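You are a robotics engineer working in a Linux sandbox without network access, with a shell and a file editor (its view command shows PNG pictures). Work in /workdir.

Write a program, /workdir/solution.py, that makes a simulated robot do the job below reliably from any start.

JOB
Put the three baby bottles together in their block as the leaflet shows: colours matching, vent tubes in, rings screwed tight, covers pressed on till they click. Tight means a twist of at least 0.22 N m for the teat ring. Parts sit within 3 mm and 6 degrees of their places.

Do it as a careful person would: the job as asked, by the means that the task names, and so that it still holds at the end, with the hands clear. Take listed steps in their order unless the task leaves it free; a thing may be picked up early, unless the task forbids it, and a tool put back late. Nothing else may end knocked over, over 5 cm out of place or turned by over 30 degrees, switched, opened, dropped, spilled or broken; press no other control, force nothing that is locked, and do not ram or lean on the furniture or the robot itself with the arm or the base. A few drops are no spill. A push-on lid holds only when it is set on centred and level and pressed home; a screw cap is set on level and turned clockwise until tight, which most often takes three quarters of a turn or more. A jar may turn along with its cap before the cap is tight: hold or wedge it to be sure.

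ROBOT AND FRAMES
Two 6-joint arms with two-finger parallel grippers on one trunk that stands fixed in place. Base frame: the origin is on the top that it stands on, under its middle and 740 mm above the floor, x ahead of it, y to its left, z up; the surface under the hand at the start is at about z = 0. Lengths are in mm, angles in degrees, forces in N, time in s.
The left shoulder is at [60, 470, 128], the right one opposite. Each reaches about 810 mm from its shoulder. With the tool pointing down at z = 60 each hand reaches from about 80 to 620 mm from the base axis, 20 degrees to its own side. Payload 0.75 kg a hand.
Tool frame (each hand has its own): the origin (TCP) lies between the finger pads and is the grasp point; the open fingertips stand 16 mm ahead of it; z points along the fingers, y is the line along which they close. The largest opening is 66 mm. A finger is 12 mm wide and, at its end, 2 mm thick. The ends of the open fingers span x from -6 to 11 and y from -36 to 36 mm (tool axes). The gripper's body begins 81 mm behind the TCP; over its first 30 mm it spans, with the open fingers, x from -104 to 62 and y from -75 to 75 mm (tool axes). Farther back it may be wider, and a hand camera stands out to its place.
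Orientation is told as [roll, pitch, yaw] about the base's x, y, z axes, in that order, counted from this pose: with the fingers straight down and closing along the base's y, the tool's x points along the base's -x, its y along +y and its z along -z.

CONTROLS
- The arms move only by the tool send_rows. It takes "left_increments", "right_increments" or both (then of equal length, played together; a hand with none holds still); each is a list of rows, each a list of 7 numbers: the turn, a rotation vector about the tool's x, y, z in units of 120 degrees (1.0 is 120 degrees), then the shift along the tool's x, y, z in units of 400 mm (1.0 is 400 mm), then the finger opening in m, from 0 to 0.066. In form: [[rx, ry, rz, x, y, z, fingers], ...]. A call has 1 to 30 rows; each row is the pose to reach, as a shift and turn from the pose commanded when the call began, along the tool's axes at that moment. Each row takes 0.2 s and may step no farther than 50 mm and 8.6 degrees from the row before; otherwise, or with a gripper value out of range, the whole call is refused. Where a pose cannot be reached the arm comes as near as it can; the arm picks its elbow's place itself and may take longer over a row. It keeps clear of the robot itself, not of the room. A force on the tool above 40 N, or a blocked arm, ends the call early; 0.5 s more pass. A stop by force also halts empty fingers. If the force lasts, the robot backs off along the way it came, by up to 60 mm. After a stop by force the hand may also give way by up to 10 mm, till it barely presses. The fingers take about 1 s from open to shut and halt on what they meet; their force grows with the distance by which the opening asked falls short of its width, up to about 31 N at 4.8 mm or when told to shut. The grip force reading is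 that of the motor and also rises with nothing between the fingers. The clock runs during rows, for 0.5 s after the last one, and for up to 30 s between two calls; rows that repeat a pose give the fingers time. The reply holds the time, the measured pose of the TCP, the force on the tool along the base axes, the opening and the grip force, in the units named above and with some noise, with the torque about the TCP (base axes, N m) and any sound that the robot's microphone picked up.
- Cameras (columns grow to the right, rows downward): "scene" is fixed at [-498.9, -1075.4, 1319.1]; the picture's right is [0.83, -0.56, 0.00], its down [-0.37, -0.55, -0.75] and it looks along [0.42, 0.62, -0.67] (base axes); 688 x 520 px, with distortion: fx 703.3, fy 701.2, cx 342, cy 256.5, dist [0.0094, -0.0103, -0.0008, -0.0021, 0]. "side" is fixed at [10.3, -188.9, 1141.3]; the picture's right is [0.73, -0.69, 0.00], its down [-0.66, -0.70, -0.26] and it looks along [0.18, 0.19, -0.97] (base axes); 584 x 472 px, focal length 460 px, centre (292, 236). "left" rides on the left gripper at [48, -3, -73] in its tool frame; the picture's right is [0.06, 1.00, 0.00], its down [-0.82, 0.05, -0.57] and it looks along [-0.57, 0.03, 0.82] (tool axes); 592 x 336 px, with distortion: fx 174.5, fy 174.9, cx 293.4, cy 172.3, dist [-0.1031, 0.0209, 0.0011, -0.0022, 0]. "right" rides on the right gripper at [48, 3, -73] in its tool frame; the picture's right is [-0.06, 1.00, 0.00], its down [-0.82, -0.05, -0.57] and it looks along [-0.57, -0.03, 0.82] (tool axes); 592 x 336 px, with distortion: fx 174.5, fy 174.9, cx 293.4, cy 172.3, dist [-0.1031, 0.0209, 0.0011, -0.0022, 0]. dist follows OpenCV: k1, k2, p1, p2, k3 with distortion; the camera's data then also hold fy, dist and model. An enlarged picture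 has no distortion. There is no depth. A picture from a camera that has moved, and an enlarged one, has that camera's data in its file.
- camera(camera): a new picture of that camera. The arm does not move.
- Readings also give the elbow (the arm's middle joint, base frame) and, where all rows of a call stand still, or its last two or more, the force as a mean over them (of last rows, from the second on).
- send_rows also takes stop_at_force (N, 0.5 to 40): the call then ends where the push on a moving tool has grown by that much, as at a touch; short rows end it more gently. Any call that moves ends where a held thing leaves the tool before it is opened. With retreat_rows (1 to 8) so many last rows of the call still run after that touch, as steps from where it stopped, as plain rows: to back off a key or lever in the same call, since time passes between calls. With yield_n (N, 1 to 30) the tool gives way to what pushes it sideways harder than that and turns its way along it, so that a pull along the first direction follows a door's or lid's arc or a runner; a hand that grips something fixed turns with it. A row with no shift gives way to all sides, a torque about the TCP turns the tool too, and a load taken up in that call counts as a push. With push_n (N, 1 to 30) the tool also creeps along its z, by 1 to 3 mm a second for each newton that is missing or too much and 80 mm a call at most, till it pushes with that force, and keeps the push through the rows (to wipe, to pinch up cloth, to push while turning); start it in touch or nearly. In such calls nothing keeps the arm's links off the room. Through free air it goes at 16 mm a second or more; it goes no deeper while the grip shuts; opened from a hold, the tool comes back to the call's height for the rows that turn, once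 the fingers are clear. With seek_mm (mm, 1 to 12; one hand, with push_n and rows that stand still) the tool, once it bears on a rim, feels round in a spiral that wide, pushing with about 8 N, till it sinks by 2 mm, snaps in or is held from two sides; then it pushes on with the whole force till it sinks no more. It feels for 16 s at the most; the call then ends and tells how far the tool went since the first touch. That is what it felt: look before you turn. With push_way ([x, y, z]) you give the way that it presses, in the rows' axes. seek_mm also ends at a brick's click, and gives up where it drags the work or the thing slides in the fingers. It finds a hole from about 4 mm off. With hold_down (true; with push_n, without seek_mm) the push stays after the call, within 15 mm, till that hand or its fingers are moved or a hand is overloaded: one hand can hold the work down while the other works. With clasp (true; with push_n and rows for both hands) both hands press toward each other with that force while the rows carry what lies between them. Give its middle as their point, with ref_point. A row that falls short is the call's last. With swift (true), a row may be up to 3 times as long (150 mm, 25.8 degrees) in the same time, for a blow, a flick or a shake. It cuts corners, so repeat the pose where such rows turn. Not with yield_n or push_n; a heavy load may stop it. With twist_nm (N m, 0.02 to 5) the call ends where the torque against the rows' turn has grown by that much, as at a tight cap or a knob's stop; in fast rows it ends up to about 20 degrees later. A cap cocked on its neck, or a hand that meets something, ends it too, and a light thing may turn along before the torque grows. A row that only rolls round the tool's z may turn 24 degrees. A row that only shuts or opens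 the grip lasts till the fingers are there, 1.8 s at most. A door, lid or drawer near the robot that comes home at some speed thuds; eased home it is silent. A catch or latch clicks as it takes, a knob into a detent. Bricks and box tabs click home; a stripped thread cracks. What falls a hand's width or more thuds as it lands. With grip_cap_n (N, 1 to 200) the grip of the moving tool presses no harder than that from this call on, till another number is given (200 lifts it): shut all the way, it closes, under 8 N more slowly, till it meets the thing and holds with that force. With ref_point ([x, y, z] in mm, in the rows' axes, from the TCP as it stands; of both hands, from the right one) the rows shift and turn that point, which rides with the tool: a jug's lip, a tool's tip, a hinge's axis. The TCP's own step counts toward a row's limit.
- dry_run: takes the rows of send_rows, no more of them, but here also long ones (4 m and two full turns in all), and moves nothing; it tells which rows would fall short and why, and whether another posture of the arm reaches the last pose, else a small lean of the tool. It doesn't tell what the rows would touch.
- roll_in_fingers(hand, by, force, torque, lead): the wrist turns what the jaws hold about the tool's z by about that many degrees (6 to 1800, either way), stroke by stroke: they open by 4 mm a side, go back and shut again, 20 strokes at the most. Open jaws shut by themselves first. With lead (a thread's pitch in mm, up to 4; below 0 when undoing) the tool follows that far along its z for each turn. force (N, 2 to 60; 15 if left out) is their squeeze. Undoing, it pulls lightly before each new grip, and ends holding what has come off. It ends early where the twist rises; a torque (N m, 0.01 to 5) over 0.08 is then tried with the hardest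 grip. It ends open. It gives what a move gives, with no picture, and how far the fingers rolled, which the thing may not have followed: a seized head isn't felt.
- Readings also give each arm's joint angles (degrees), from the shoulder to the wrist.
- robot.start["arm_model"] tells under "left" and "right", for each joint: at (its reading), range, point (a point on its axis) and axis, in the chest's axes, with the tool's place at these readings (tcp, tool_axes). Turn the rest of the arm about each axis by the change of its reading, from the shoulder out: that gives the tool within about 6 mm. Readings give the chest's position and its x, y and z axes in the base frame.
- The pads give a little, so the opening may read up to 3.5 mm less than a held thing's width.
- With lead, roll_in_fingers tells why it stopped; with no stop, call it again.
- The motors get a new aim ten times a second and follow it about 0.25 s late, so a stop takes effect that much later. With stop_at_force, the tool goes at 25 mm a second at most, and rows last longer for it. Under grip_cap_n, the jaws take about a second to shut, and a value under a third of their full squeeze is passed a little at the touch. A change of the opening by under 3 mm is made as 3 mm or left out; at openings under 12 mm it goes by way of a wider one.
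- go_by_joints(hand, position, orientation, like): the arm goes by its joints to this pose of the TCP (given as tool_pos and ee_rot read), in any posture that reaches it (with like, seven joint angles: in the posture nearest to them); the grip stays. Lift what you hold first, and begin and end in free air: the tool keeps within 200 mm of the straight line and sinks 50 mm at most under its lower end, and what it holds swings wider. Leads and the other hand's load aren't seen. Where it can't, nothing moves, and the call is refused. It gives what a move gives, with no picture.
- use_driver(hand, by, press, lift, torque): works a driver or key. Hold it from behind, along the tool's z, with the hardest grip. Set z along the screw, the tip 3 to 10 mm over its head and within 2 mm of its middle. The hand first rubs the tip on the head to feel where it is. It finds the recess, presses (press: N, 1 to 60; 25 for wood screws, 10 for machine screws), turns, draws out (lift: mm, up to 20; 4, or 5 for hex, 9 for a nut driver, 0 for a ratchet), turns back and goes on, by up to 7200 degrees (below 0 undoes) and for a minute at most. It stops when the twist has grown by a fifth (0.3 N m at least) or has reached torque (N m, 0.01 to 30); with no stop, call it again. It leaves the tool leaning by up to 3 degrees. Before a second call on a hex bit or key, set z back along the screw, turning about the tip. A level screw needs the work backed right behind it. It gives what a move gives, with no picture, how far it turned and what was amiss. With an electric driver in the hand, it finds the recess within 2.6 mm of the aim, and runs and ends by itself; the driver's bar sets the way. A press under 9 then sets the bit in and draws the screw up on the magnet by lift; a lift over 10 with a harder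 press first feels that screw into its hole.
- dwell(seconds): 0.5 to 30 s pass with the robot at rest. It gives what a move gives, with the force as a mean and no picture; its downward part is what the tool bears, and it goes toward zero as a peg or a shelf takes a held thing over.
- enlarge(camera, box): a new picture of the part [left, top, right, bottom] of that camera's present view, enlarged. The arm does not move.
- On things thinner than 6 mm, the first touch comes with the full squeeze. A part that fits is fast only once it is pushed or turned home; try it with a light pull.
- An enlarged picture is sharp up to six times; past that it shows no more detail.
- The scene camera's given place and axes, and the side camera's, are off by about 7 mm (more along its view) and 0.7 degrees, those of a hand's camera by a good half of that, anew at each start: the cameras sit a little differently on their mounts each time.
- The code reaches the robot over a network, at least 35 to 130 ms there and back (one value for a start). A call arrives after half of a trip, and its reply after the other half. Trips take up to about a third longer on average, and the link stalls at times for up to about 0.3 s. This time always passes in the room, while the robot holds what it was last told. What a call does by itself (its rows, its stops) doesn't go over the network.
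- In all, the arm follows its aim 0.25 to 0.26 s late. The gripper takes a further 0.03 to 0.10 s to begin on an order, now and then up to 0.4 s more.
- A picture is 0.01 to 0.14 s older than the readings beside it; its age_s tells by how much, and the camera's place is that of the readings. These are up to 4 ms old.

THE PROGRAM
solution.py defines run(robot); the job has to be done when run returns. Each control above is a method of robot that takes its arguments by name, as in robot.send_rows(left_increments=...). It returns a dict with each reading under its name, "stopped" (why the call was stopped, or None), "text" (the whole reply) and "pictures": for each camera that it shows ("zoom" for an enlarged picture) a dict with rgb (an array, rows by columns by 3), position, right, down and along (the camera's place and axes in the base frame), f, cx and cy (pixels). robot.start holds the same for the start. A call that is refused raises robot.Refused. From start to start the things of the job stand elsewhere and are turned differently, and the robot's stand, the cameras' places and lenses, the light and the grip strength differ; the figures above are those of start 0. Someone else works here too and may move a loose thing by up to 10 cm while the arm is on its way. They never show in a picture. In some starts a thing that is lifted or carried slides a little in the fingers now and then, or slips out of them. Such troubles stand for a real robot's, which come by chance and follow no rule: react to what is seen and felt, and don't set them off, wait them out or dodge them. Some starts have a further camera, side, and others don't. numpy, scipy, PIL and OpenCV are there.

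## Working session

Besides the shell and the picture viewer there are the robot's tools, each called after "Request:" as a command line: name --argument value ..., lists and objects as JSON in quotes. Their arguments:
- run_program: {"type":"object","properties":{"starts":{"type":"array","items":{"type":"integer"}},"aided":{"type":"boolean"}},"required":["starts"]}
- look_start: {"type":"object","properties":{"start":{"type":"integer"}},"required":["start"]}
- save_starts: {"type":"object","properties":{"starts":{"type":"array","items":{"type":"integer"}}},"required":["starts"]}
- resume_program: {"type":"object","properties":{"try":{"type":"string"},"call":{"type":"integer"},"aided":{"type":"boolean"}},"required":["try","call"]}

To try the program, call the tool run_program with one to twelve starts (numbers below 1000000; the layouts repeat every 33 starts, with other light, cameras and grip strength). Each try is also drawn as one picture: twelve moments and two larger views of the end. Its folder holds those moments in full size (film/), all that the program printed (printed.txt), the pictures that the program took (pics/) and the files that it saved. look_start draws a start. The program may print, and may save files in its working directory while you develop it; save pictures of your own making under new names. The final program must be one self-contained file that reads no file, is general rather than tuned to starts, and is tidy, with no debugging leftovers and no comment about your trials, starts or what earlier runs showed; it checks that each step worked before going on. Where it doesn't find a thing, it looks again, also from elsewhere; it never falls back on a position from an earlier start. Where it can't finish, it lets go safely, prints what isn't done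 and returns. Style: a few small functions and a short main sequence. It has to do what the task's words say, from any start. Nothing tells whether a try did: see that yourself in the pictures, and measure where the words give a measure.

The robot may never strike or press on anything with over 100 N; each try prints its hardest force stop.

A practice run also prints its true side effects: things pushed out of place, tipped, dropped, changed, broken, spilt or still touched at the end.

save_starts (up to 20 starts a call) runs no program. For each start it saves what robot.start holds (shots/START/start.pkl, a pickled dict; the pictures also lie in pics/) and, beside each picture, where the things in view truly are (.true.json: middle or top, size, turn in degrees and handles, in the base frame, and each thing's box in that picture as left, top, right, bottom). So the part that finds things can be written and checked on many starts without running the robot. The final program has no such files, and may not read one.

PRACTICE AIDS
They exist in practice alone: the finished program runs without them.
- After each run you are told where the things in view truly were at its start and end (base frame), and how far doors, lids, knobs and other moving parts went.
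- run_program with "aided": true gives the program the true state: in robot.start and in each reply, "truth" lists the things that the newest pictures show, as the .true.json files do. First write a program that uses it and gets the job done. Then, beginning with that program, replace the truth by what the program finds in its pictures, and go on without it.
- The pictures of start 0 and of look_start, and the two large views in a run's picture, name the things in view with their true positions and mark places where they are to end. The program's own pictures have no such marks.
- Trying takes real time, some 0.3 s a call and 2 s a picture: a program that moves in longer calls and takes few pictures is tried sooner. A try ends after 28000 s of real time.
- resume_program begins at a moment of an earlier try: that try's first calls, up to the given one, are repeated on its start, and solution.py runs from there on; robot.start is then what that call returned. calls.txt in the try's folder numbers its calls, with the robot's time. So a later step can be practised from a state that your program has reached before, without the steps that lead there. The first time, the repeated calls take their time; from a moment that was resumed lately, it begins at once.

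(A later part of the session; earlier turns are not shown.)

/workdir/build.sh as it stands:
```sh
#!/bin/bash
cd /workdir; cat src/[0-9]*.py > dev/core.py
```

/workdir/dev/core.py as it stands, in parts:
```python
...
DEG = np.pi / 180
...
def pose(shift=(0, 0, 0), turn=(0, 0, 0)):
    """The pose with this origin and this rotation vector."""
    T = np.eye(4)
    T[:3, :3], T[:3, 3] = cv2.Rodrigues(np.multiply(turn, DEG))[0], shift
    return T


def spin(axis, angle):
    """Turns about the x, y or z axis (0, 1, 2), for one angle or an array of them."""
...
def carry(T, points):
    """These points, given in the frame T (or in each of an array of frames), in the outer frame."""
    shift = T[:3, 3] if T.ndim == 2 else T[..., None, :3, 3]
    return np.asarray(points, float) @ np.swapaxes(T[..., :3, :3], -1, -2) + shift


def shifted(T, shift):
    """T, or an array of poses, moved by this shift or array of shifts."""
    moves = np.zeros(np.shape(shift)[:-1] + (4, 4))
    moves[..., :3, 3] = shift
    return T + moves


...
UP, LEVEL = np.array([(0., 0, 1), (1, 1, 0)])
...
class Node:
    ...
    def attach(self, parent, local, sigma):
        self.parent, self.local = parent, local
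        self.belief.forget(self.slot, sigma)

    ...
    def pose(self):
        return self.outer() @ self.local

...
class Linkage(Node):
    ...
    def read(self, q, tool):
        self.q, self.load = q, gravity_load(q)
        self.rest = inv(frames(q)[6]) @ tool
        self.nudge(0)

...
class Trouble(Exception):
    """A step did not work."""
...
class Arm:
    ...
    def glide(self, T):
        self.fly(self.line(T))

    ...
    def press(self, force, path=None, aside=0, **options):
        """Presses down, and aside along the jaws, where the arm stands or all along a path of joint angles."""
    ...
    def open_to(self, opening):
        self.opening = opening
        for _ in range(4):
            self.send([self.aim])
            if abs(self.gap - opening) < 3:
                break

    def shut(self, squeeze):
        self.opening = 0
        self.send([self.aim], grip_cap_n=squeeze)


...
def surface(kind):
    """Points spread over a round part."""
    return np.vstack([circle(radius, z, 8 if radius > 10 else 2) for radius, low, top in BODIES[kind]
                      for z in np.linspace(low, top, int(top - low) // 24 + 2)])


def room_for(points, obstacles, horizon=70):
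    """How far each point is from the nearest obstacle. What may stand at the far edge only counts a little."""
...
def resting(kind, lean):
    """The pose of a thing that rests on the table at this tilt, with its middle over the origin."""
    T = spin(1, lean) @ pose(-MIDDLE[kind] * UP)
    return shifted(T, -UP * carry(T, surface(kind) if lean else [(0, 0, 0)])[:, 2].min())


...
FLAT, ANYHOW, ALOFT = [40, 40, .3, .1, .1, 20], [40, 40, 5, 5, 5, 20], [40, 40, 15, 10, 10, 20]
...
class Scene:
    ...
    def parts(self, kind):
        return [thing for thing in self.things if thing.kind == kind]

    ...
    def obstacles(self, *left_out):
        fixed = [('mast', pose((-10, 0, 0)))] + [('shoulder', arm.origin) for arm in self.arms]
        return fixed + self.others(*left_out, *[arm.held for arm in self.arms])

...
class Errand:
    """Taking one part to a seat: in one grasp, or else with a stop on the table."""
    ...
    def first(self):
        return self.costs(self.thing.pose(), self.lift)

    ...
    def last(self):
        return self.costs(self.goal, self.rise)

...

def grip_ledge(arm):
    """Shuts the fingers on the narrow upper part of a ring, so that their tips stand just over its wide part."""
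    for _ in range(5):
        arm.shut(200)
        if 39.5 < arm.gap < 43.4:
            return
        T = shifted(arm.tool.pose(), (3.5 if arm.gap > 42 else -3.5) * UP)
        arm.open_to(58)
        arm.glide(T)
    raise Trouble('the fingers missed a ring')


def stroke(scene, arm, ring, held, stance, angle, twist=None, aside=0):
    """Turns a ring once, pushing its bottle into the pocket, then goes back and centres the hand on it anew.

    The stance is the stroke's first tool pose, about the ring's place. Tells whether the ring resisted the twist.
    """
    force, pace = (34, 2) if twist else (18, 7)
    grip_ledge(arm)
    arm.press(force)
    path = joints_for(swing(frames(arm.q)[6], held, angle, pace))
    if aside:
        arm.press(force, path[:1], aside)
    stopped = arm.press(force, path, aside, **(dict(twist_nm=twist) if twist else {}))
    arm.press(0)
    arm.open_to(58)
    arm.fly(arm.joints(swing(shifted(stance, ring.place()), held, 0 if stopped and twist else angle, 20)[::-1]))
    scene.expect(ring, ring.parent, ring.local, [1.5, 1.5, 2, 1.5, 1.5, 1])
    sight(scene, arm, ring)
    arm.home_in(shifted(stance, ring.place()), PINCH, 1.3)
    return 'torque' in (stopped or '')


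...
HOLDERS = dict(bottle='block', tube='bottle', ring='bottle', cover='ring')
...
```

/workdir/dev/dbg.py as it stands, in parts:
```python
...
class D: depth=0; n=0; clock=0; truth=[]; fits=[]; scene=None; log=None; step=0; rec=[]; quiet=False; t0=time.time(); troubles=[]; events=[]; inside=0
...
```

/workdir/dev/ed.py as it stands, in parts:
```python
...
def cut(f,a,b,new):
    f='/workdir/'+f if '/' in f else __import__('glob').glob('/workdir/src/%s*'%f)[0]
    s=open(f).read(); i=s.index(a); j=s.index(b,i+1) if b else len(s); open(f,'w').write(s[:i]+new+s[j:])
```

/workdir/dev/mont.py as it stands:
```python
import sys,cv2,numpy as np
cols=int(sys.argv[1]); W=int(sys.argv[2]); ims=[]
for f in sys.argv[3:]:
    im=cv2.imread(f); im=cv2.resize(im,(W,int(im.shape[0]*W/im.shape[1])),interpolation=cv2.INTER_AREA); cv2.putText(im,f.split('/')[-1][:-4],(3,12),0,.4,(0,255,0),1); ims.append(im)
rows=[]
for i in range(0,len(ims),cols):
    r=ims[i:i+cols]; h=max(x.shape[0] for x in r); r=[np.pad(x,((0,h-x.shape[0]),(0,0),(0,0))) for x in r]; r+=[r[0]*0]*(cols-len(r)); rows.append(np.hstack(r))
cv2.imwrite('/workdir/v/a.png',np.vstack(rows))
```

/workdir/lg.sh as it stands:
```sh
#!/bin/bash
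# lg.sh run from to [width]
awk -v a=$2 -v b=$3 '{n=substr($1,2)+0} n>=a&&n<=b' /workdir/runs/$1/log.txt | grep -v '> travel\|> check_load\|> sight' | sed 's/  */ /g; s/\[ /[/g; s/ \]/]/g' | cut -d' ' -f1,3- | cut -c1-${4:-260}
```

```bash
cd /workdir; cat src/20_vision.py; cat dev/exp_ring.py
```

```text
# ---------------------------------------------------------------- what the parts look like

POCKETS = (-95, 0, 95)

# Colour classes: hue, its tolerance, least saturation.
HUES = dict(green=(97, 50, .25), purple=(297, 52, .22), orange=(22, 16, .45), wood=(27, 16, .42),
            blue=(205, 25, .18), cream=(40, 22, .12))
COLOURS = ('green', 'orange', 'purple')

# Things made of boxes: the pose of each box's underside, its half length, half width and height.
BOXES = dict(block=[(pose(), 145, 45, 30)], leaflet=[(pose(turn=(-27, 0, 0)), 210, 2, 297)],
             stand=[(pose(), 100, 35, 5), (pose((0, 0, 79)), 100, 20, 5),
                    (pose((98, 0, 0)), 2, 20, 80), (pose((-98, 0, 0)), 2, 20, 80)])
# Round parts, as (radius, height) profiles: pieces whose silhouettes show, each with the colour inside.
SILHOUETTES = dict(
    bottle=[('own', [(27.2, 30), (27.2, 78)])],
    tube=[('own', [(3.8, 1), (3.8, 70)]), ('own', [(17.7, 70.5), (17.7, 73.2)]),
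          ('own', [(6.7, 73), (6.7, 83.7), (5.7, 84.7)])],
    ring=[('own', [(24.4, 0), (24.4, 12)]), ('cream', [(5, 46.7), (6, 49), (3, 52.7)])],
    cover=[('own', [(23.9, 0), (24.1, 28), (20.9, 39.8), (11.4, 48.1), (2, 48.5)])])
# Circles that show as edges: colour outside, radius, height.
RIMS = dict(bottle=[('own', 27.2, 78), ('any', 18.5, 112), ('any', 15.7, 112)], ring=[('own', 16.9, 18)])
# Opaque cylinders: radius, bottom, top.
OPAQUE = dict(bottle=[(27, 30, 78)], tube=[(4, 0, 70), (18, 70.5, 73), (7, 73, 85)],
              ring=[(24.4, 0, 12), (21, 12, 18), (16.8, 18, 26), (13, 26, 33), (8, 33, 39), (5, 39, 52)],
              cover=[(24, 0, 32), (19.5, 32, 42), (10, 42, 47.5)])
HAZY = dict(OPAQUE, bottle=[(31, 0, 30), (28, 30, 95), (18.5, 95, 112)])
# One finger in the tool frame, y counted from its pad: edges with their outward side, and its shadow.
FINGER_EDGES = [((8.1, 1.9, 15.9), (14.2, 14.7, -14), (1, .3, .3), 14),
                ((8.1, -.1, 15.9), (-1.7, -.1, 15.9), (0, -1, .3), 4),
                ((-1.7, -.1, 15.9), (-23.45, 5.9, -45), (-.3, -1, 0), 16)]
FINGER_SHADOW = [(9, 1.5, 17), (15.5, 14, -14), (17.5, 15, -18), (17.5, 90, -18), (-20, 90, -60),
                 (-38, 8, -70), (-23.45, 5, -45), (-1.7, -.7, 17), (9, -.7, 17)]


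def corners(half_x, half_y, height):
    return np.array([(x, y, z) for x in (-half_x, half_x) for y in (-half_y, half_y) for z in (0, height)], float)


def silhouette(points, eye):
    along = unit(points.mean(0) - eye)
    right = unit(np.cross(along, (.1, .9, .3)))
    flat = (points - eye) @ np.array([right, np.cross(along, right)]).T / ((points - eye) @ along)[:, None]
    return points[cv2.convexHull(np.float32(flat * 1000), returnPoints=False)[:, 0]]


def along_loop(loop, eye, count):
    """Evenly spaced points on a closed line, and the directions that lead out of it as the eye sees it."""
    closed = np.vstack([loop, loop[:1]])
    way = np.r_[0, np.cumsum(norm(np.diff(closed, axis=0)))]
    at = (np.arange(count) + .5) / count * way[-1] + np.array([[0], [.3], [-.3]])
    points, ahead, behind = np.stack([np.interp(at, way, c, period=way[-1]) for c in closed.T], -1)
    out = unit(np.cross(ahead - behind, points - eye))
    return points, out * np.sign(((points - loop.mean(0)) * out).sum(1))[:, None]


def finger_outline(gap, eye):
    pieces = []
    for mirror in np.array([(1, 1, 1), (1, -1, 1)]):
        for start, end, side, count in FINGER_EDGES:
            points = (np.linspace(start, end, count + 2)[1:-1] + (0, gap / 2, 0)) * mirror
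            out = unit(np.cross(points[1] - points[0], points - eye))
            pieces.append(('finger', points, out * np.sign(out @ (side * mirror))[:, None]))
    return pieces


def outline(thing, eye):
    """The edges that a thing shows to an eye, in its own frame: (colour class, points, outward directions)."""
    if thing.kind == 'fingers':
        return finger_outline(thing.gap, eye)
    hulls = [('own', carry(T, corners(*size))) for T, *size in BOXES.get(thing.kind, [])[:2]]
    hulls += [(colour, np.vstack([circle(r, z) for r, z in profile]))
              for colour, profile in SILHOUETTES.get(thing.kind, [])]
    pieces = []
    for colour, hull in hulls:
        loop = silhouette(hull, eye)
        size = np.ptp(loop, axis=0).max()
        points, out = along_loop(loop, eye, 14 if size < 25 else 40 if size < 250 else 120)
        inside = blocks_view(thing.kind, np.eye(4), 2 * (points + 1.5 * out) - eye, eye, OPAQUE)
        pieces += [(colour, points[~inside], out[~inside]), ('faint', points[inside], out[inside])]
    for colour, radius, z in RIMS.get(thing.kind, []):
        points, out = along_loop(circle(radius, z), eye, 24)
        pieces.append((colour, points, -out))
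    if thing.kind == 'block':
        pieces += [('hole', *along_loop(circle(29, 30, x=x), eye, 24)) for x in POCKETS]
    if thing.kind == 'bottle':
        for i, (colour, points, out) in enumerate(pieces[:3]):
            side = (np.abs(points[:, 2] - 54) < 23) & (unit(eye - points)[:, 2] < .9)
            near = side | (points[:, :2] @ eye[:2] > 660 + 2 * norm(eye))
            pieces[i] = colour, points[near], out[near]
    return [(thing.colour if colour == 'own' else colour, points, out) for colour, points, out in pieces]


def blocks_view(kind, T, points, eye, solids=HAZY):
    """Which of these points a thing of this kind at this pose hides from the eye."""
    start, way = carry(inv(T), points), (eye - points) @ T[:3, :3] + 1e-9
    hidden = np.zeros(len(points), bool)
    for box, *size in BOXES.get(kind, []):
        low, high = corners(*size)[[0, -1]] + [[1], [-1]]
        a, b = ((end - carry(inv(box), start)) / (way @ box[:3, :3]) for end in (low, high))
        hidden |= np.maximum(np.minimum(a, b).max(1), 0) < np.minimum(np.maximum(a, b).min(1), 1)
    closest = -(start[:, :2] * way[:, :2]).sum(1) / (way[:, :2] ** 2).sum(1)
    for radius, bottom, top in solids.get(kind, []):
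        a, b = (bottom + .5 - start[:, 2]) / way[:, 2], (top - .5 - start[:, 2]) / way[:, 2]
        a, b = np.maximum(np.minimum(a, b), 0), np.minimum(np.maximum(a, b), 1)
        hidden |= (a < b) & (norm(start[:, :2] + np.clip(closest, a, b)[:, None] * way[:, :2]) < radius - 1)
    return hidden


# ---------------------------------------------------------------- pictures

def camera_pose(picture):
    u, _, v = np.linalg.svd(np.transpose([picture['right'], picture['down'], picture['along']]))
    T = pose(picture['position'])
    T[:3, :3] = u @ v
    return T


def white_balance(rgb):
    """The gains that make the commonest near-neutral colour grey."""
    pixels = rgb[::4, ::4].reshape(-1, 3) + 1.
    pixels = pixels[(pixels.mean(1) > 60) & (pixels.max(1) < 245)]
    cast, tint = np.zeros(2), np.log(pixels[:, [0, 2]] / pixels[:, [1]])
    for width in (.25, .15, .1, .06, .06):
        weight = bell(norm(tint - cast), width)
        cast = weight @ tint / max(weight.sum(), 1e-9)
    return np.float32(np.exp([-cast[0], 0, -cast[1]]))


def ramp(value, low, high):
    return np.clip((value - low) / (high - low), 0, 1)


class View:
    """A picture, with the lens and the estimated pose of its camera."""

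    def __init__(self, picture, camera, gains):
        self.camera, self.maps = camera, {}
        self.focal = np.array([picture['f'], picture.get('fy', picture['f'])])
        self.centre = np.array([picture['cx'], picture['cy']]) - .5
        self.dist = picture.get('dist', np.zeros(5))
        self.image = cv2.GaussianBlur(picture['rgb'] * gains, (0, 0), .7)
        self.hsv = cv2.split(cv2.cvtColor(self.image, cv2.COLOR_RGB2HSV))
        self.open = np.pad(np.ones(np.subtract(self.image.shape[:2], 8), np.float32), 4)
        self.update()

    def update(self):
        self.T = self.camera.pose()
        self.eye = self.T[:3, 3]

    def lens(self, flat):
        (x, y), (k1, k2, p1, p2, k3) = np.moveaxis(flat, -1, 0), self.dist
        r = x * x + y * y
        scale = 1 + r * (k1 + r * (k2 + r * k3))
        bent = x * scale + 2 * p1 * x * y + p2 * (r + 2 * x * x), y * scale + p1 * (r + 2 * y * y) + 2 * p2 * x * y
        return np.stack(bent, -1) * self.focal + self.centre

    def project(self, points):
        seen = (points - self.eye) @ self.T[:3, :3]
        return self.lens(seen[..., :2] / np.maximum(seen[..., 2:], norm(seen[..., :2])[..., None] / 3 + 1e-6))

    def resolves(self, points):
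        """Whether the picture is close enough to show these places in detail."""
        return self.focal[0] > .75 * norm(self.eye - points)

    def cover_fingers(self, tool, gap):
        shadow = np.add(FINGER_SHADOW, (0, gap / 2, 0))
        shadow = np.linspace(shadow, np.roll(shadow, -1, 0), 8, axis=1).reshape(-1, 3)
        for mirror in (1, -1):
            cv2.fillPoly(self.open, [np.int32(self.project(carry(tool, shadow * (1, mirror, 1))))], 0)
        self.open = cv2.erode(self.open, np.ones((5, 5)))

    def share(self, colour):
        """How far each pixel belongs to a colour class, from 0 to 1."""
        if colour not in self.maps:
            hue, saturation, value = self.hsv
            if colour == 'white':
                self.maps[colour] = ramp(saturation, .27, .19) * ramp(value, 30, 50)
            else:
                middle, width, least = HUES[colour]
                self.maps[colour] = (ramp(np.abs(hue - middle), 1.25 * width, .75 * width)
                                     * ramp(saturation, .4 * least, 1.4 * least) * ramp(saturation * value, 6, 14))
        return self.maps[colour]

    def pale(self):
        """Which pixels are brighter than the table round them."""
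        value = self.hsv[2]
        weight = self.open * self.share('white') + 1e-3
        blur = lambda a: cv2.blur(a, (int(self.focal[0] / 2),) * 2)
        return value > 1.06 * blur(value * weight) / blur(weight)


def sample(image, pixels):
    """The image's values at an array of pixels; 0 outside it."""
    flat = np.float32(pixels).reshape(-1, 2)
    grid = np.pad(flat, ((0, 512 - len(flat) % 512), (0, 0))).reshape(-1, 512, 2)
    values = cv2.remap(image, grid, None, cv2.INTER_LINEAR).reshape((-1,) + image.shape[2:])
    return values[:len(flat)].reshape(pixels.shape[:-1] + image.shape[2:])


# ---------------------------------------------------------------- fitting outlines to edges

SCATTER = np.random.default_rng(0).normal(size=(700, 6))


class Edges:
    """The visible outline of a thing at a trial pose, and the picture's edges across it."""

    def __init__(self, view, thing, T, others, reach):
        pieces = outline(thing, carry(inv(T), view.eye))
        points, out = carry(T, np.vstack([p[1] for p in pieces])), np.vstack([p[2] for p in pieces]) @ T[:3, :3].T
        piece = np.repeat(np.arange(len(pieces)), [len(p[1]) for p in pieces])
        shown = ~blocks_view(thing.kind, T, points, view.eye, OPAQUE)
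        whole = shown.sum()
        for kind, other in others:
            shown &= ~blocks_view(kind, other, points, view.eye)
        shown &= sample(view.open, view.project(points)) > .9
        points, out, self.piece = points[shown], out[shown], piece[shown]
        self.count, self.shown = len(points), len(points) / max(whole, 1)
        if self.count < 8:
            return
        self.pixels = view.project(points)
        slope = (view.project(points[:, None] + .1 * np.eye(3)) - self.pixels[:, None]) / .1
        tangent = unit(np.einsum('ni,nij->nj', np.cross(out, points - view.eye), slope))
        self.normal = tangent[:, ::-1] * (1, -1)
        self.normal *= np.sign(np.einsum('ni,nij,nj->n', out, slope, self.normal))[:, None]
        pull = np.einsum('nij,nj->ni', slope, self.normal)
        self.rows = np.c_[pull, np.cross(points - T[:3, 3], pull) * DEG]
        self.scale = np.median(norm(pull))
        self.reach = int(reach(self.rows))
        self.scan(view, tangent, np.array([p[0] for p in pieces])[self.piece], thing.credit >= SURE)

    def scan(self, view, tangent, colours, familiar):
        """Scores every pixel on each normal as the edge that is looked for."""
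        line = self.pixels[:, None] + np.arange(-self.reach - 3, self.reach + 4)[:, None] * self.normal[:, None]
        rgb = sum(sample(view.image, line + k * tangent[:, None]) for k in (-1, 0, 1)) / 3
        change = (rgb[:, 3:-1] - rgb[:, 1:-3]) / 2
        strength, brighter = norm(change) / 3 ** .5, change.mean(2)[:, 1:-1] > 0
        before, here, after = strength[:, :-2], strength[:, 1:-1], strength[:, 2:]
        inner, outer = (lambda a: (a[:, :-6] + a[:, 1:-5]) / 2), (lambda a: (a[:, 6:] + a[:, 5:-1]) / 2)
        self.counted = colours != 'faint'
        fits = np.ones(here.shape) * np.where(self.counted, 1, .5)[:, None]
        for colour in set(colours) - {'any', 'faint'}:
            k = colours == colour
            if colour == 'finger':
                dark, light = inner(rgb[k].max(2)), outer(rgb[k].max(2))
                fits[k] = brighter[k] * ramp(dark, 100, 80) * ramp((light + 5) / (dark + 5), 1.3, 2.3)
                continue
            classes = ('wood', *COLOURS) if colour in ('wood', 'hole') else [colour]
            share = np.max([sample(view.share(each), line[k]) for each in classes], 0)
            drop = ramp(inner(share) - outer(share), .05, .3)
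            beyond = dict(hole=brighter[k] * outer(share),
                          white=np.maximum(1 - (.15 if familiar else .6) * brighter[k], drop))
            fits[k] = ramp(inner(share), .1, .4) * beyond.get(colour, np.maximum(drop, .3))
        self.offsets = np.arange(-self.reach, self.reach + 1) + (before - after) / np.minimum(
            2 * (before - 2 * here + after), -1e-6)
        self.score = fits * ((here >= after) & (here > before)) * ramp(np.sqrt(here), 1, 3.5) * (
            outer(rgb.max(2)) > 30)

    def search(self, spread):
        """The step, among many drawn from this spread, that brings the outline onto the most edges."""
        root, best = np.linalg.cholesky(spread), np.zeros(6)
        for width, blur in ((1.4, 3), (.5, 1.8), (.2, 1.1)):
            gaps = np.arange(self.score.shape[1])[:, None] - np.arange(self.score.shape[1])
            field = np.pad((self.score[:, None] * bell(gaps, blur)).max(2), ((0, 0), (1, 1)))
            trials = best + width * SCATTER
            at = np.clip(np.rint(trials @ (self.rows @ root).T).astype(int) + self.reach + 1, 0, field.shape[1] - 1)
            best = trials[np.argmax(field[np.arange(self.count), at].sum(1) - .3 * (trials ** 2).sum(1))]
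        return root @ best

    def refine(self, step, prior, so_far):
        """Robust least squares from this step on; leaves the information and the share of edges met."""
        slack = .45 + .12 * self.scale
        bias = np.c_[np.eye(self.piece.max() + 1)[self.piece] * (.25 + .2 * self.scale),
                     self.normal * (.12 + .1 * self.scale)]
        rows, fitted = np.c_[self.rows, bias], np.r_[step, np.zeros(bias.shape[1])]
        stiff, start = np.eye(len(fitted)), np.r_[so_far, np.zeros(bias.shape[1])]
        stiff[:6, :6] = prior
        for width in slack * np.array([3, 2.2, 1.6, 1.6]):
            miss = self.offsets - (rows @ fitted)[:, None]
            vote = self.score * bell(miss, width)
            pick = np.arange(self.count), vote.argmax(1)
            weight = np.sqrt(self.score[pick]) * bell(miss[pick], width)
            info = rows.T @ (rows * weight[:, None]) / slack ** 2
            pull = rows.T @ (weight * np.where(weight > 0, self.offsets[pick], 0)) / slack ** 2
            fitted = np.linalg.solve(info + stiff, pull - stiff @ start)
        self.weight = weight
        shed = np.c_[np.eye(6), -info[:6, 6:] @ inv(info[6:, 6:] + stiff[6:, 6:])]
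        self.info, self.pull = shed @ info[:, :6], shed @ pull
        return fitted[:6]


class Fit:
    """A thing's pose as one picture shows it, looked for within a spread round a guess."""

    def __init__(self, view, thing, guess, spread, others):
        spread = spread + np.diag([.2, .2, .2, .1, .1, .1]) ** 2
        wide = lambda rows: np.clip(3.5 * np.sqrt(((rows @ spread) * rows).sum(1).max()) + 3, 4, 30)
        self.guess, self.T, self.met, self.share = guess, guess, 0, 0
        for reach in (wide, lambda rows: 5, lambda rows: 4):
            self.edges = edges = Edges(view, thing, self.T, others, reach)
            self.shown = edges.shown
            if edges.count < 8:
                return
            step = edges.search(spread) if reach is wide else np.zeros(6)
            step = edges.refine(step, inv(spread), step_between(guess, self.T))
            before, self.T = self.T, nudged(self.T, step)
        self.met = edges.weight[edges.counted].sum()
        self.share = self.met / max(edges.counted.sum(), 1)
        off = step_between(guess, self.T)
        self.stretch = np.sqrt(off @ inv(spread) @ off)
        values, vectors = np.linalg.eigh(edges.info)
        self.root = .6 * (vectors * np.sqrt(np.maximum(values, 0))).T
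        weak = inv(spread) * .01
        self.seen = inv(view.T) @ nudged(before, np.linalg.solve(edges.info + weak, edges.pull + weak @ step))

    def worth(self, thing):
        """How much this fit can be trusted to tell where the camera is."""
        return (self.share - thing.convincing + .15) * self.met * self.edges.scale if self.met else -99
import sys; sys.path.insert(0,'/workdir/dev')
import core
from core import *
np.set_printoptions(precision=1,suppress=True)
def run(robot):
    S=Scene(robot); S.park(S.arms[0]); arm=S.arms[1]; S.park(arm); F0=core.FADE; rng=np.random.default_rng(0)
    for p in ((380,-5,175),(290,5,175),(190,-100,175)):
        h=np.arctan2(p[1]+470,p[0]-60)/DEG; T=pose(p)@spin(2,h)@spin(1,-8)@DOWN
        arm.fly([arm.joints(shifted(T,(-40,-60,60)))]); arm.glide(T); out=[]
        for extra in (0,1,2,4):
            core.FADE=np.r_[F0,np.zeros(extra)]; late=[]; err=[]
            for k in range(6):
                G=shifted(T,(0,0,(3.5,0,-3.5,0,20,0)[k])); arm.glide(G); a=arm.tool.place(); arm.send([arm.aim]*3); b=arm.tool.place(); late.append(b-a); err.append(b-G[:3,3])
            out.append('+%d late z%s xy%.1f err z%s xy%.1f'%(extra,np.array(late)[:,2],norm(np.array(late)[:,:2]).mean(),np.array(err)[:,2],norm(np.array(err)[:,:2]).mean()))
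        core.FADE=F0; print(p,'load %.2f'%gravity_load(arm.q)[1]); print('\n'.join(out))
```

```bash
cd /workdir; grep -h "=== step" runs/056_start681/log.txt runs/056_start84/log.txt; cat dev/ed.py; ls dev | tr '\n' ' '; tail -5 runs/056_start84/log.txt | cut -c1-200; cat runs/056_start84/printed.txt | tail -5
```

```text
#0 0s === step 0 bottle real 0
#119 245s === step 1 bottle real 542
#141 294s === step 2 bottle real 633
#168 355s === step 3 tube real 775
#188 396s === step 4 tube real 850
#208 435s === step 5 tube real 929
#243 509s === step 6 ring real 1075
#395 838s === step 7 ring real 1873
#670 1384s === step 8 ring real 3155
#783 1634s === step 9 cover real 3765
#0 0s === step 0 bottle real 1
#79 170s === step 1 bottle real 345
#103 221s === step 2 bottle real 475
def sub(f,a,b,n=1):
    f='/workdir/'+f if '/' in f else __import__('glob').glob('/workdir/src/%s*'%f)[0]
    s=open(f).read(); assert s.count(a)>=1,(f,a); open(f,'w').write(s.replace(a,b) if n==0 else s.replace(a,b,n))
def cut(f,a,b,new):
    f='/workdir/'+f if '/' in f else __import__('glob').glob('/workdir/src/%s*'%f)[0]
    s=open(f).read(); i=s.index(a); j=s.index(b,i+1) if b else len(s); open(f,'w').write(s[:i]+new+s[j:])
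__pycache__ ba.py cal1.py cal2.py cal3.py core.py core021.py core_030.py crop.py dbg.py dbg021.py ed.py endview.py exp_ring.py exp_twist.py exp_twist2.py exp_twist3.py exp_twist4.py exp_twist5.py fing.py fit0.py fitdim.py flip.pkl fric.py fric2.py fric3.py fric4.py geo.py h.py lib0.py lint.py live.py mont.py off.py pl.py pmap.py rings.pkl rp.py summ.py t1.py t10.py t11.py t12.py t13.py t14.py t15.py t16.py t17.py t18.py t19.py t2.py t20.py t21.py t22.py t23.py t24.py t25.py t26.py t27.py t28.py t29.py t3.py t30.py t31.py t32.py t33.py t34.py t35.py t36.py t37.py t38.py t39.py t4.py t40.py t41.py t42.py t43.py t44.py t45.py t5.py t50.py t51.py t52.py t53.py t54.py t55.py t56.py t6.py t60.py t61.py t62.py t63.py t64.py t65.py t66.py t67.py t68.py t69.py t7.py t70.py t71.py t72.py t73.py t74.py t75.py t76.py t77.py t78.py t79.py t8.py t80.py t9.py twist.pkl twist46.pkl twist54.pkl twist67.pkl twist68.pkl #225 441s     . l12 p[220.9 459.7 330.6] F[4 1 4] Tz-0.10 gap64.1  
#225 441s > withdraw 
#225 441s   > park left
#225 441s     > travel left [270.  470.  317.9]t0
#226 446s       . l21 p[270.6 469.6 319.6] F[0 1 0] Tz-0.05 gap64.1  
Stopped, because a bottle cannot be grasped.
Not fitted: purple bottle, green ring, orange ring, purple ring, blue tube, white cover, blue tube, white cover, blue tube, white cover
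calls 226 clock 446 real 807 steps 3 troubles 12 #110 the left arm stopped: stopped in row 5 (left hand): the held thing left the tool; the commanded pose is now the measured one; #130 a bottle cannot be grasped; #141 a bottle cannot be grasped; #148 a bottle cannot be grasped; #160 a bottle cannot be grasped; #167 a bottle cannot be grasped; #178
```

```bash
cd /workdir; cat dev/t80.py; echo ------; cat dev/t78.py; echo -----; cat dev/rp.py; echo ----; ./lg.sh 056_start84 103 135 260
```

```text
"""motion between a move's reply and the camera reply after it; height change while shutting on a ring"""
import pickle,sys,numpy as np
sys.path.insert(0,'/workdir/dev')
from core import *
for run in sys.argv[1:]:
    s,rec,ev=pickle.load(open('/workdir/runs/%s/rec.pkl'%run,'rb')); d=[]; sh=[]
    mount={a:inv(euler_pose(s[a+'_tool_pos'],s[a+'_ee_rot']))@camera_pose(s['pictures'][a]) for a in('left','right')}
    for i,(nm,k,r) in enumerate(rec[:-1]):
        if nm!='send_rows': continue
        side='left' if 'left_increments' in k else 'right'; p=np.array(r[side+'_tool_pos']); n2,k2,r2=rec[i+1]
        if n2=='camera' and k2['camera']==side:
            T=euler_pose(p,r[side+'_ee_rot'])@mount[side]
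            d.append((np.hypot(p[0]-60,p[1]-(470 if side=='left' else -470)),norm(camera_pose(r2['pictures'][side])[:3,3]-T[:3,3])))
        if k2.get('grip_cap_n')==200 and p[2]>125 and side+'_increments' in k2: sh.append('%.0f:%+.1f'%(r2[side+'_finger_gap'],r2[side+'_tool_pos'][2]-p[2]))
    d=np.array(d)
    print(run,' '.join('r%d-%d n%d med%.1f max%.1f |'%(a,b,m.sum(),np.median(d[m,1]),d[m,1].max()) for a,b in((0,350),(350,450),(450,520),(520,800)) for m in [(d[:,0]>a)&(d[:,0]<=b)] if m.any())); print('   ',' '.join(sh)[:520])
------
exec(open('/workdir/dev/rp.py').read())
run=sys.argv[1]; n_=[0]
def hook(S,n,arm,v,fits,R):
    for t in S.things:
        if t.perched() and t in fits:
            n_[0]+=1; e,tt=evec(t)
            if tilt(t.local)>3.5 or tt>3.5: print(run,n,name(t),'est %.1f true %s share %.2f'%(tilt(t.local),tt,fits[t].share),t.seen)
f0=Scene.look
def look(s,*a,**k):
    for t in s.parts('ring'): t.turned=640*(abs(t.local[2,3]-100.5)<1.5 and isinstance(t.parent,Thing))
    return f0(s,*a,**k)
Scene.look=look
replay(run,hook=hook); print(run,'looks',n_[0])
-----
"""offline replay of a recorded run with the present core"""
import sys,glob,os,pickle,json
sys.path.insert(0,'/workdir/dev')
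src=open('/workdir/dev/core.py').read()+open('/workdir/dev/dbg.py').read()
exec(compile(src,'core+dbg','exec'))
class Fake:
    def __init__(s,run):
        s.dir='/workdir/runs/'+run; s.start,s.rec,s.events=pickle.load(open(s.dir+'/rec.pkl','rb'))
        files=sorted((f for f in glob.glob(s.dir+'/pics/*.png') if not os.path.basename(f).startswith('000_')),key=lambda f:int(os.path.basename(f).split('_')[0]))
        ns=[i+1 for i,r in enumerate(s.rec) if r[0] in('camera','enlarge')]; assert len(ns)==len(files),(len(ns),len(files)); s.file=dict(zip(ns,files))
    def reply(s,**k):
        r=s.rec[s.n][2]; s.n+=1; D.n=s.n; D.truth=r.get('truth') or D.truth
        return dict(r,pictures={c:dict(p,rgb=cv2.imread(s.file[s.n])[:,:,::-1].copy()) for c,p in r['pictures'].items()})
    camera=enlarge=reply
def replay(run,stop=1e9,hook=None,draw=(),first=0):
    R=Fake(run); S=D.scene=Scene(R); fits={}
    fit0,acc0=S.fit,S.accept
    def fit(view,t,*a,**k): fits[t]=f=fit0(view,t,*a,**k); return f
    def acc(view,t,f): fits[t]=f; acc0(view,t,f)
    S.fit,S.accept=fit,acc
    dec=lambda c:S.things[c[1]] if c[0]=='T' else S.arms[c[1]] if c[0]=='A' else S.sought if c[0]=='L' else c[1]
    for n,m,args,*fl in R.events:
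        if n>stop: break
        if fl and fl[0]:
            for t,(t.handled,h,t.seat,t.play,t.fitted,_) in zip(S.things,fl[0]): t.holder=None if h is None else S.things[h]
            S.sought=[t for t,f in zip(S.things,fl[0]) if f[-1]]
        a=[dec(c) for c in args]
        if m=='take':
            if n: a[0].take(R.rec[n-1][2])
        elif m=='look':
            R.n=n; fits.clear(); v=S.look(*a)
            if n+1 in draw: cv2.imwrite('/tmp/r%04d.jpg'%(n+1),overlay(v,fits.items(),2),[1,92])
            if hook: hook(S,n+1,a[0],v,fits,R)
        else: getattr(S,m)(*a)
    return S
def evec(t):
    c=carry(t.pose(),(0,0,MID[t.kind])); L=[u for u in truth_list(D.truth) if u[0]==t.kind]
    if not L: return np.full(3,np.nan),np.nan
    u=min(L,key=lambda u:norm(u[1]-c)); return c-u[1],u[2]['tilt']
----
#103 look l block 0.92 v0.4 s0.5 [269.8 120.7 -0.6] e[0 1 -1] t0/0; bottleO 0.89 v1.0 s0.4 [0.7 0.4 8.2] ax[-0.3 -0.7] e[0 1 0] t0/0
#103 === step 2 bottle real 475
#103 > fit_next bottle
#103 > install bottleP block
#103 > pick left bottleP [241.8 598.5 112.1]t0 [0. 0. 55.]
#103 > reach_for left bottleP [241.8 598.5 112.1]t0 58
#104 . l30 p[244.5 599. 172.3] F[2 -2 0] Tz0.11 gap57.8 
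#105 look l bottleP 0.86 v1.0 s0.4 [240.2 597.3 0.2] e[-3 1 0] t0/0
#106 . l11 p[245.9 599.2 133.9] F[0 1 -1] Tz-0.03 gap57.8 
#107 look l bottleP 0.88 v1.0 s0.4 [240.2 597.4 0.2] e[-3 1 0] t0/0
#108 . l10 p[247.2 598.3 113.8] F[1 -1 0] Tz0.10 gap57.8 
#108 home [0.5 0.5 21.8] -> [1.8 -0.4 1.7]
#109 . l1 p[246.7 598.5 114.3] F[-2 -3 5] Tz0.12 gap35.5 {'grip_cap_n': 200} 
#110 . l12 p[246.4 600.6 167.7] F[1 2 -2] Tz0.01 gap0.0 stopped in row 5 (left hand): the held thing left the tool; the commanded pose is now the measured one
#110 !! TROUBLE the left arm stopped: stopped in row 5 (left hand): the held thing left the tool; the commanded pose is now the measured one
#110 > recover 
#110 > lose bottleP
#111 . l3 p[246.5 600. 168.] F[-1 -2 0] Tz0.06 gap0.0 
#111 > let_go left
#112 . l1 p[246.4 600.5 167.3] F[-2 -2 0] Tz0.05 gap16.1 
#113 . l12 p[246.4 600.7 227.2] F[1 1 2] Tz-0.02 gap16.1 
#113 > fit_next bottle
#113 > inspect [240.1 598.6 0.] 45 270
#114 . l19 p[231.9 542. 269.] F[-1 0 -3] Tz0.01 gap16.1 
#115 look l bottleP(c0>1) 0.58 v1.0 s4.0 [270.7 469.5 27.3] e[-2 4 -8] t99/90
#116 > lose bottleP
#116 look l -bottleP(c1>0) 0.44 v1.0 s1.5 [270.8 469.5 27.4] e[-2 4 -8] t99/90
#117 look l 
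#117 > inspect [257. 521. 0.] -45 270
#118 . l29 p[209.3 550.5 270.3] F[-1 -1 0] Tz0.01 gap16.1 
#119 look l bottleP(c0>1) 0.68 v1.0 s3.0 [274.4 462.6 22.9] e[5 -2 -14] t100/90
#120 look l 
#121 look l 
#121 > inspect [261.9 515.4 0.] 115 270
#122 . l30 p[300.8 469.7 268.6] F[-6 0 -6] Tz0.08 gap16.1 
#123 . l6 p[296.3 468.1 270.1] F[-1 -1 -2] Tz0.04 gap16.1 
#124 look l -bottleP 0.46 v1.0 s4.1 [271.1 462.9 24.9] e[4 -2 -11] t99/90; tube1 0.99 v1.0 s0.3 [306.9 471.1 0.9] e[-2 2 0] t0/0
#125 > lose bottleP
#125 look l tube1 0.99 v1.0 s0.1 [306.9 471.1 0.9] e[-2 2 0] t0/0
#126 look l tube1 0.99 v1.0 s0.1 [306.9 471.1 0.9] e[-2 2 0] t0/0
#126 > inspect [254.9 522.8 0.] 25 270
#127 . l27 p[212.9 483.7 269.5] F[-2 0 0] Tz-0.01 gap16.1 
#128 look l 
#129 look l 
#130 look l 
#130 > install bottleP block
#130 !! TROUBLE a bottle cannot be grasped
#130 > recover 
#131 . l3 p[213. 484. 269.6] F[0 3 1] Tz-0.11 gap16.1 
#131 > let_go left
#132 . l1 p[213. 483.7 269.6] F[0 0 0] Tz-0.06 gap31.9 
#133 . l12 p[202.9 475.6 326.7] F[0 -1 -1] Tz0.01 gap31.9 
#133 > fit_next bottle
#133 > inspect [255.2 522.7 0.] 45 270
#134 . l20 p[227.2 472.8 270.8] F[0 0 -1] Tz0.07 gap31.9 
#135 look l 
```

```bash
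cd /workdir; python3 dev/mont.py 2 880 runs/056_start84/o0115.jpg runs/056_start84/o0119.jpg runs/056_start84/o0125.jpg runs/056_start84/o0128.jpg; ls runs/056_start84/ | grep -v jpg; ls runs/057_start84
```

```text
calls.txt
ck0.pkl
ck1.pkl
ck2.pkl
film.png
log.txt
printed.txt
rec.pkl
solution.py
calls.txt
film
film.png
pics
printed.txt
solution.py
```

View /workdir/v/a.png

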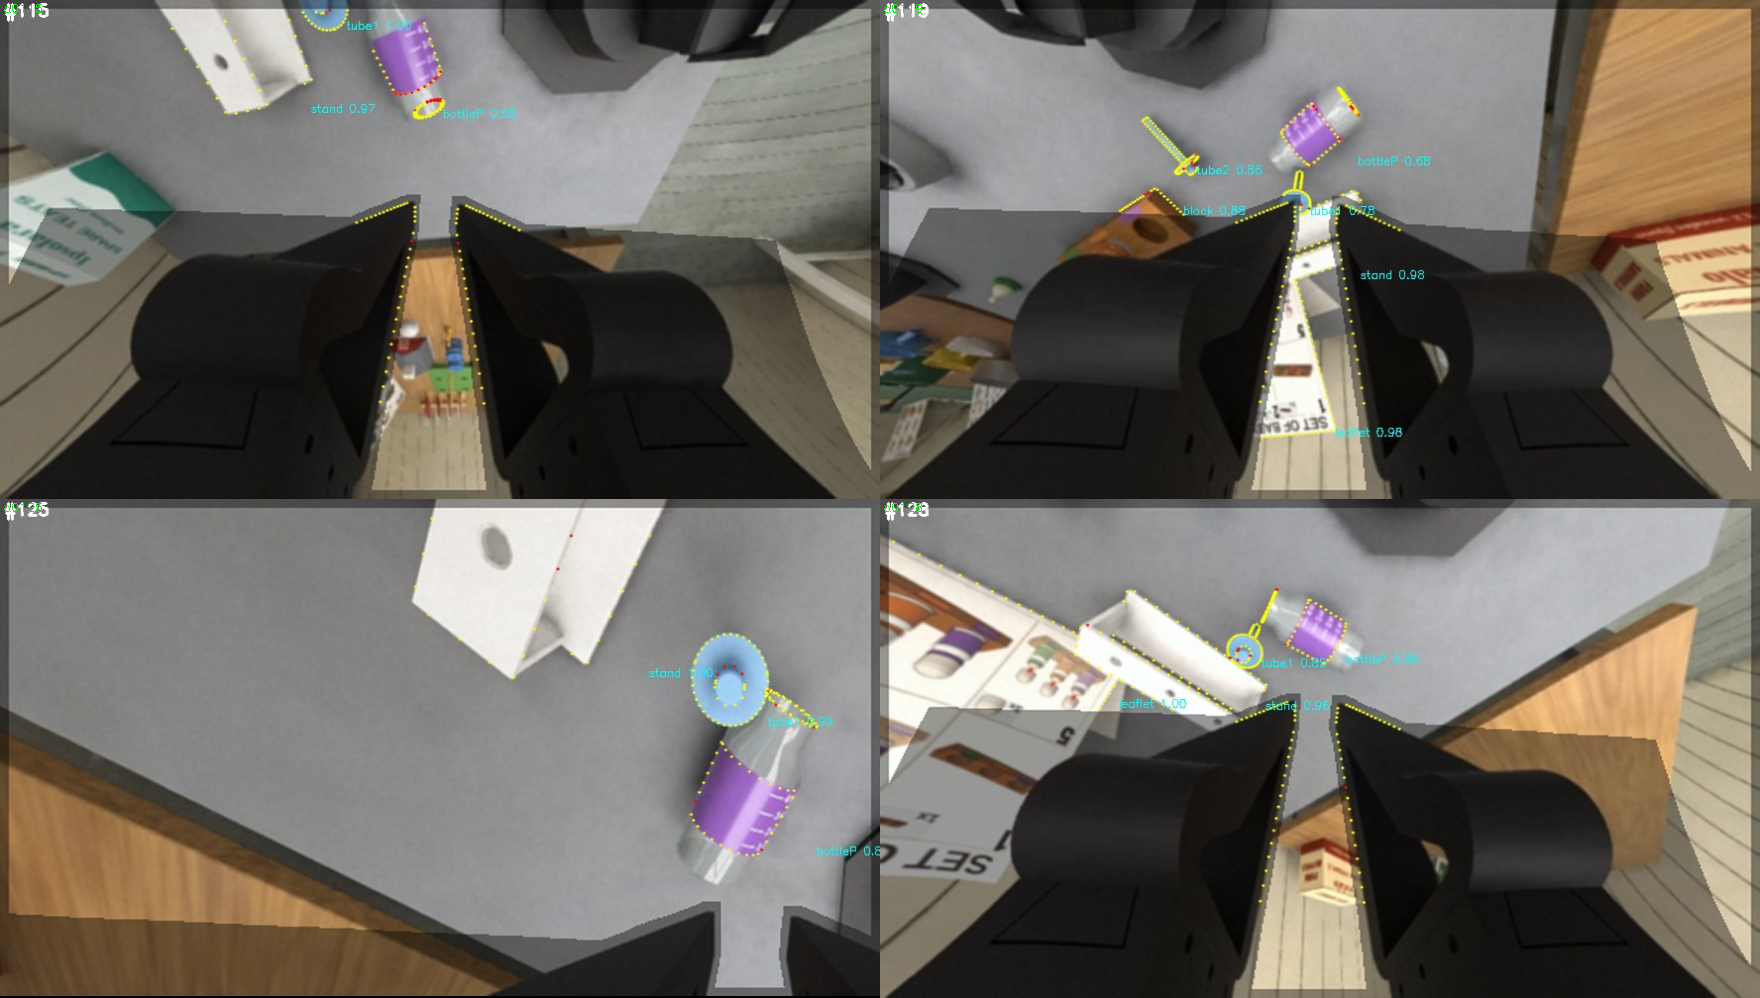

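```bash
cd /workdir/dev; cat > /tmp/e1.py <<'E'
from ed import *
cut('60','def grip_ledge(arm):','def stroke(scene','''def grip_ledge(arm):
    """Shuts the fingers on the narrow upper part of a ring, so that their tips stand just over its wide part."""
    for _ in range(7):
        arm.shut(200)
        if 39.5 < arm.gap < 43.4:
            return
        if arm.gap < 42:
            arm.open_to(46)
            arm.press(10)
        else:
            higher = shifted(arm.tool.pose(), 3.5 * UP)
            arm.open_to(58)
            arm.glide(higher)
    raise Trouble('the fingers missed a ring')


''')
E
python3 /tmp/e1.py 2>&1 || PYTHONPATH=. python3 /tmp/e1.py; cd ..; ./build.sh
cat > dev/t81.py <<'E'
"""how many fallen poses can be recovered, by the planner"""
import sys,pickle,time
exec(open('/workdir/dev/rp.py').read())
class U(pickle.Unpickler):
    def find_class(s,m,n): return globals()[n] if n in globals() and not m.startswith('numpy') else super().find_class(m,n)
def load(p): S=D.scene=U(open('/workdir/runs/'+p,'rb')).load(); return S
def plan(S,t,holder):
    E=Errand(S,t,holder); total=E.first+E.last; direct=total.min(); via=None
    if total.min()>E.first.min()+E.last.min()+E.STOPOVER: total=np.min([total]+[E.first+c+r for _,c,r in E.stopovers],0)
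    total=np.minimum(total,E.first+99); side,i=np.unravel_index(np.argmin(total),total.shape)
    h,g=[(k,g) for k,h in enumerate(E.holds) for g in h.grips][i]
    return total.min(),E.first.min(),direct,side,h,round(np.arctan2(-g[0,2],-g[2,2])/DEG)
def study(ck,kind,lean,n=30,seed=0):
    S=load(ck); rng=np.random.default_rng(seed); t=[p for p in S.parts(kind) if not p.fitted][0]
    holder=S.block if kind=='bottle' else [h for h in S.parts(HOLDERS[kind]) if h not in [p.holder for p in S.parts(kind) if p.fitted]][0]; out=[]
    while len(out)<n:
        T=shifted(spin(2,rng.uniform(0,360))@resting(kind,lean),(rng.uniform(100,480),rng.uniform(-600,600),0))
        if room_for(carry(T,surface(kind)),S.obstacles(t)).min()<2: continue
        t.attach(None,T,ANYHOW); t0=time.time(); r=plan(S,t,holder); out.append(r)
        print('%s h%4.0f room%3.0f total %5.1f first %5.1f direct %5.1f arm%d hold%d lean%d  %.1fs'%(T[:2,3].round(),np.arctan2(T[1,2],T[0,2])/DEG,room_for(carry(T,surface(kind)),S.obstacles(t)).min(),*r,time.time()-t0),flush=True)
    o=np.array(out); print(kind,lean,'graspable',np.isfinite(o[:,1]).mean(),'solved',(o[:,0]<99).mean(),'direct',(o[:,0]==o[:,2]).mean())
if __name__=='__main__':
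    if len(sys.argv)>4: exec(sys.argv[4])
    study(sys.argv[1],sys.argv[2],float(sys.argv[3]))
E
export OMP_NUM_THREADS=1 OPENBLAS_NUM_THREADS=1
(python3 dev/t81.py 056_start84/ck2.pkl bottle 90 "HOLDS['bottle'].append(Hold(58,54.4,66,200,(-90,-70,-55,-40,40,55,70,90)))" > /tmp/a.txt &  python3 dev/t81.py 056_start681/ck7.pkl ring 117 > /tmp/b.txt; wait); cat /tmp/a.txt /tmp/b.txt
```

```text
Traceback (most recent call last):
  File "/tmp/e1.py", line 1, in <module>
    from ed import *
ModuleNotFoundError: No module named 'ed'
[ 238. -510.] h-131 room 39 total  13.1 first   1.7 direct  13.1 arm1 hold0 lean50  1.0s
[ 360. -575.] h -23 room164 total  13.4 first   0.0 direct   inf arm1 hold1 lean-55  0.9s
[ 79. 318.] h -51 room 44 total   5.3 first   0.0 direct   5.3 arm0 hold1 lean-70  0.1s
[404.   2.] h  63 room  5 total  11.4 first   6.6 direct  11.4 arm0 hold1 lean55  0.1s
[ 277. -617.] h 108 room 73 total  12.9 first   0.4 direct  12.9 arm1 hold0 lean50  0.9s
[286. 632.] h-138 room 66 total  14.3 first   1.1 direct   inf arm0 hold1 lean-90  0.9s
[ 268. -388.] h-112 room 51 total  13.3 first   0.4 direct  13.3 arm1 hold0 lean50  1.0s
[ 273. -100.] h-146 room 34 total   9.3 first   0.6 direct   9.3 arm0 hold1 lean-70  0.1s
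[ 429. -584.] h  86 room172 total  11.2 first   0.2 direct  11.2 arm1 hold0 lean50  0.9s
[ 185. -106.] h 121 room 50 total   5.9 first   0.0 direct   5.9 arm0 hold1 lean-70  0.1s
[384. 570.] h 153 room 18 total   4.9 first   0.4 direct   4.9 arm0 hold1 lean-55  0.1s
[355. 342.] h 179 room 12 total   6.1 first   0.6 direct   6.1 arm0 hold1 lean-70  0.1s
[426. 226.] h 149 room  5 total   6.8 first   1.2 direct   6.8 arm0 hold1 lean-70  0.1s
[ 95. 297.] h -24 room 20 total   5.3 first   0.0 direct   5.3 arm0 hold1 lean-70  0.1s
[ 419. -559.] h -26 room107 total  13.8 first   0.0 direct   inf arm1 hold1 lean-90  0.9s
[437. 589.] h -49 room 18 total   5.4 first   0.4 direct   5.4 arm0 hold1 lean-70  0.1s
[ 259. -273.] h -64 room  3 total  11.3 first   0.2 direct  11.3 arm1 hold0 lean50  0.9s
[ 434. -229.] h -71 room  6 total  12.3 first   0.2 direct  12.3 arm1 hold0 lean50  1.0s
[321. 530.] h-166 room 24 total  17.7 first   4.4 direct   inf arm0 hold1 lean-90  1.1s
[ 320. -590.] h  10 room201 total  13.5 first   0.0 direct  14.1 arm1 hold1 lean-55  1.2s
[ 370. -542.] h  24 room155 total  13.8 first   0.0 direct  14.0 arm1 hold1 lean-90  1.2s
[294. 514.] h 124 room 33 total   4.5 first   0.2 direct   4.5 arm0 hold1 lean-55  0.1s
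[457. 124.] h 149 room 10 total   inf first   inf direct   inf arm0 hold0 lean-30  0.1s
[ 467. -395.] h-146 room 84 total  12.1 first   0.6 direct  12.1 arm1 hold0 lean50  1.2s
[ 491. -578.] h 146 room129 total  12.3 first   0.6 direct  12.3 arm1 hold0 lean50  1.2s
[234. 444.] h -64 room 14 total   6.3 first   0.7 direct   6.3 arm0 hold1 lean-70  0.1s
[ 185. -509.] h   4 room 25 total  11.6 first   0.0 direct  11.6 arm1 hold0 lean50  1.0s
[ 194. -104.] h  21 room 20 total  13.8 first   0.0 direct   inf arm1 hold1 lean-90  1.1s
[222. 385.] h 111 room 10 total  15.1 first   7.7 direct  15.1 arm0 hold1 lean-70  0.1s
[ 166. -379.] h  -2 room 28 total  11.2 first   0.0 direct  11.2 arm1 hold0 lean50  1.0s
bottle 90.0 graspable 0.9666666666666667 solved 0.9666666666666667 direct 0.7666666666666667
[ 208. -545.] h-131 room 41 total  14.1 first   1.6 direct  14.1 arm1 hold1 lean-90  0.9s
[401. 494.] h   6 room 16 total  19.1 first   5.5 direct  19.1 arm0 hold1 lean-90  0.9s
[ 403. -594.] h -23 room189 total  12.6 first   0.0 direct  12.6 arm1 hold1 lean-90  0.8s
[108. 282.] h -51 room497 total  13.9 first   0.1 direct  13.9 arm0 hold0 lean60  0.7s
[424.  43.] h  63 room  3 total  14.3 first   1.1 direct  14.3 arm0 hold1 lean-90  0.8s
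[ 263. -574.] h 108 room348 total  13.1 first   0.5 direct  13.1 arm1 hold1 lean-90  0.8s
[349. 171.] h  45 room  6 total  21.6 first   0.7 direct  21.6 arm0 hold1 lean-90  0.8s
[252. 602.] h-138 room 86 total  22.8 first   0.8 direct   inf arm0 hold1 lean-110  0.8s
[353. 182.] h  -7 room  6 total   inf first   inf direct   inf arm0 hold0 lean-60  0.1s
[ 251. -430.] h-112 room 67 total  13.6 first   0.4 direct  13.6 arm1 hold1 lean-90  0.8s
[ 301. -220.] h-100 room 19 total  26.3 first   4.6 direct   inf arm1 hold1 lean-110  0.7s
[446. 520.] h 175 room 40 total  15.2 first   1.0 direct  15.2 arm0 hold1 lean-90  0.8s
[ 322. -220.] h 129 room 17 total  12.8 first   0.2 direct  12.8 arm1 hold1 lean-90  0.8s
[ 235. -126.] h-146 room 15 total  13.9 first   0.6 direct  13.9 arm1 hold1 lean-90  0.9s
[180. 153.] h -40 room 53 total  14.6 first   0.1 direct  14.6 arm0 hold1 lean-90  1.0s
[ 433. -538.] h  86 room177 total  12.9 first   0.3 direct  12.9 arm1 hold1 lean-90  1.0s
[161. -66.] h 121 room 14 total  24.4 first   2.8 direct   inf arm1 hold1 lean-110  1.1s
[ 185. -530.] h -73 room 21 total  13.2 first   2.0 direct  13.2 arm1 hold0 lean60  1.0s
[221. 210.] h-151 room399 total  13.0 first   0.2 direct  13.0 arm0 hold0 lean60  1.0s
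[ 456. -169.] h  72 room 47 total  14.2 first   0.1 direct  14.2 arm1 hold1 lean-90  1.0s
[333. 508.] h  38 room 53 total  13.9 first   0.1 direct  13.9 arm0 hold1 lean-90  1.0s
[343. 590.] h 153 room277 total  13.8 first   0.4 direct  13.8 arm0 hold0 lean60  1.0s
[267. 312.] h -18 room 83 total  17.0 first   0.0 direct  17.0 arm0 hold1 lean-90  1.0s
[309. 343.] h 179 room 69 total  14.6 first   0.6 direct  14.6 arm0 hold0 lean60  0.9s
[386. 249.] h 149 room  7 total  16.2 first   3.0 direct  16.2 arm0 hold1 lean-90  1.0s
[136. 278.] h -24 room 92 total  12.7 first   0.1 direct  12.7 arm0 hold0 lean60  1.0s
[ 461. -579.] h -26 room132 total  14.1 first   0.0 direct  14.1 arm1 hold1 lean-90  1.0s
[468. 555.] h -49 room 71 total  14.0 first   0.1 direct  14.0 arm0 hold1 lean-90  0.9s
[465. 461.] h  54 room 11 total  13.3 first   0.1 direct  13.3 arm0 hold0 lean60  0.8s
[ 279. -314.] h -64 room 46 total  12.8 first   0.2 direct  12.8 arm1 hold1 lean-90  0.8s
ring 117.0 graspable 0.9666666666666667 solved 0.9666666666666667 direct 0.9
```

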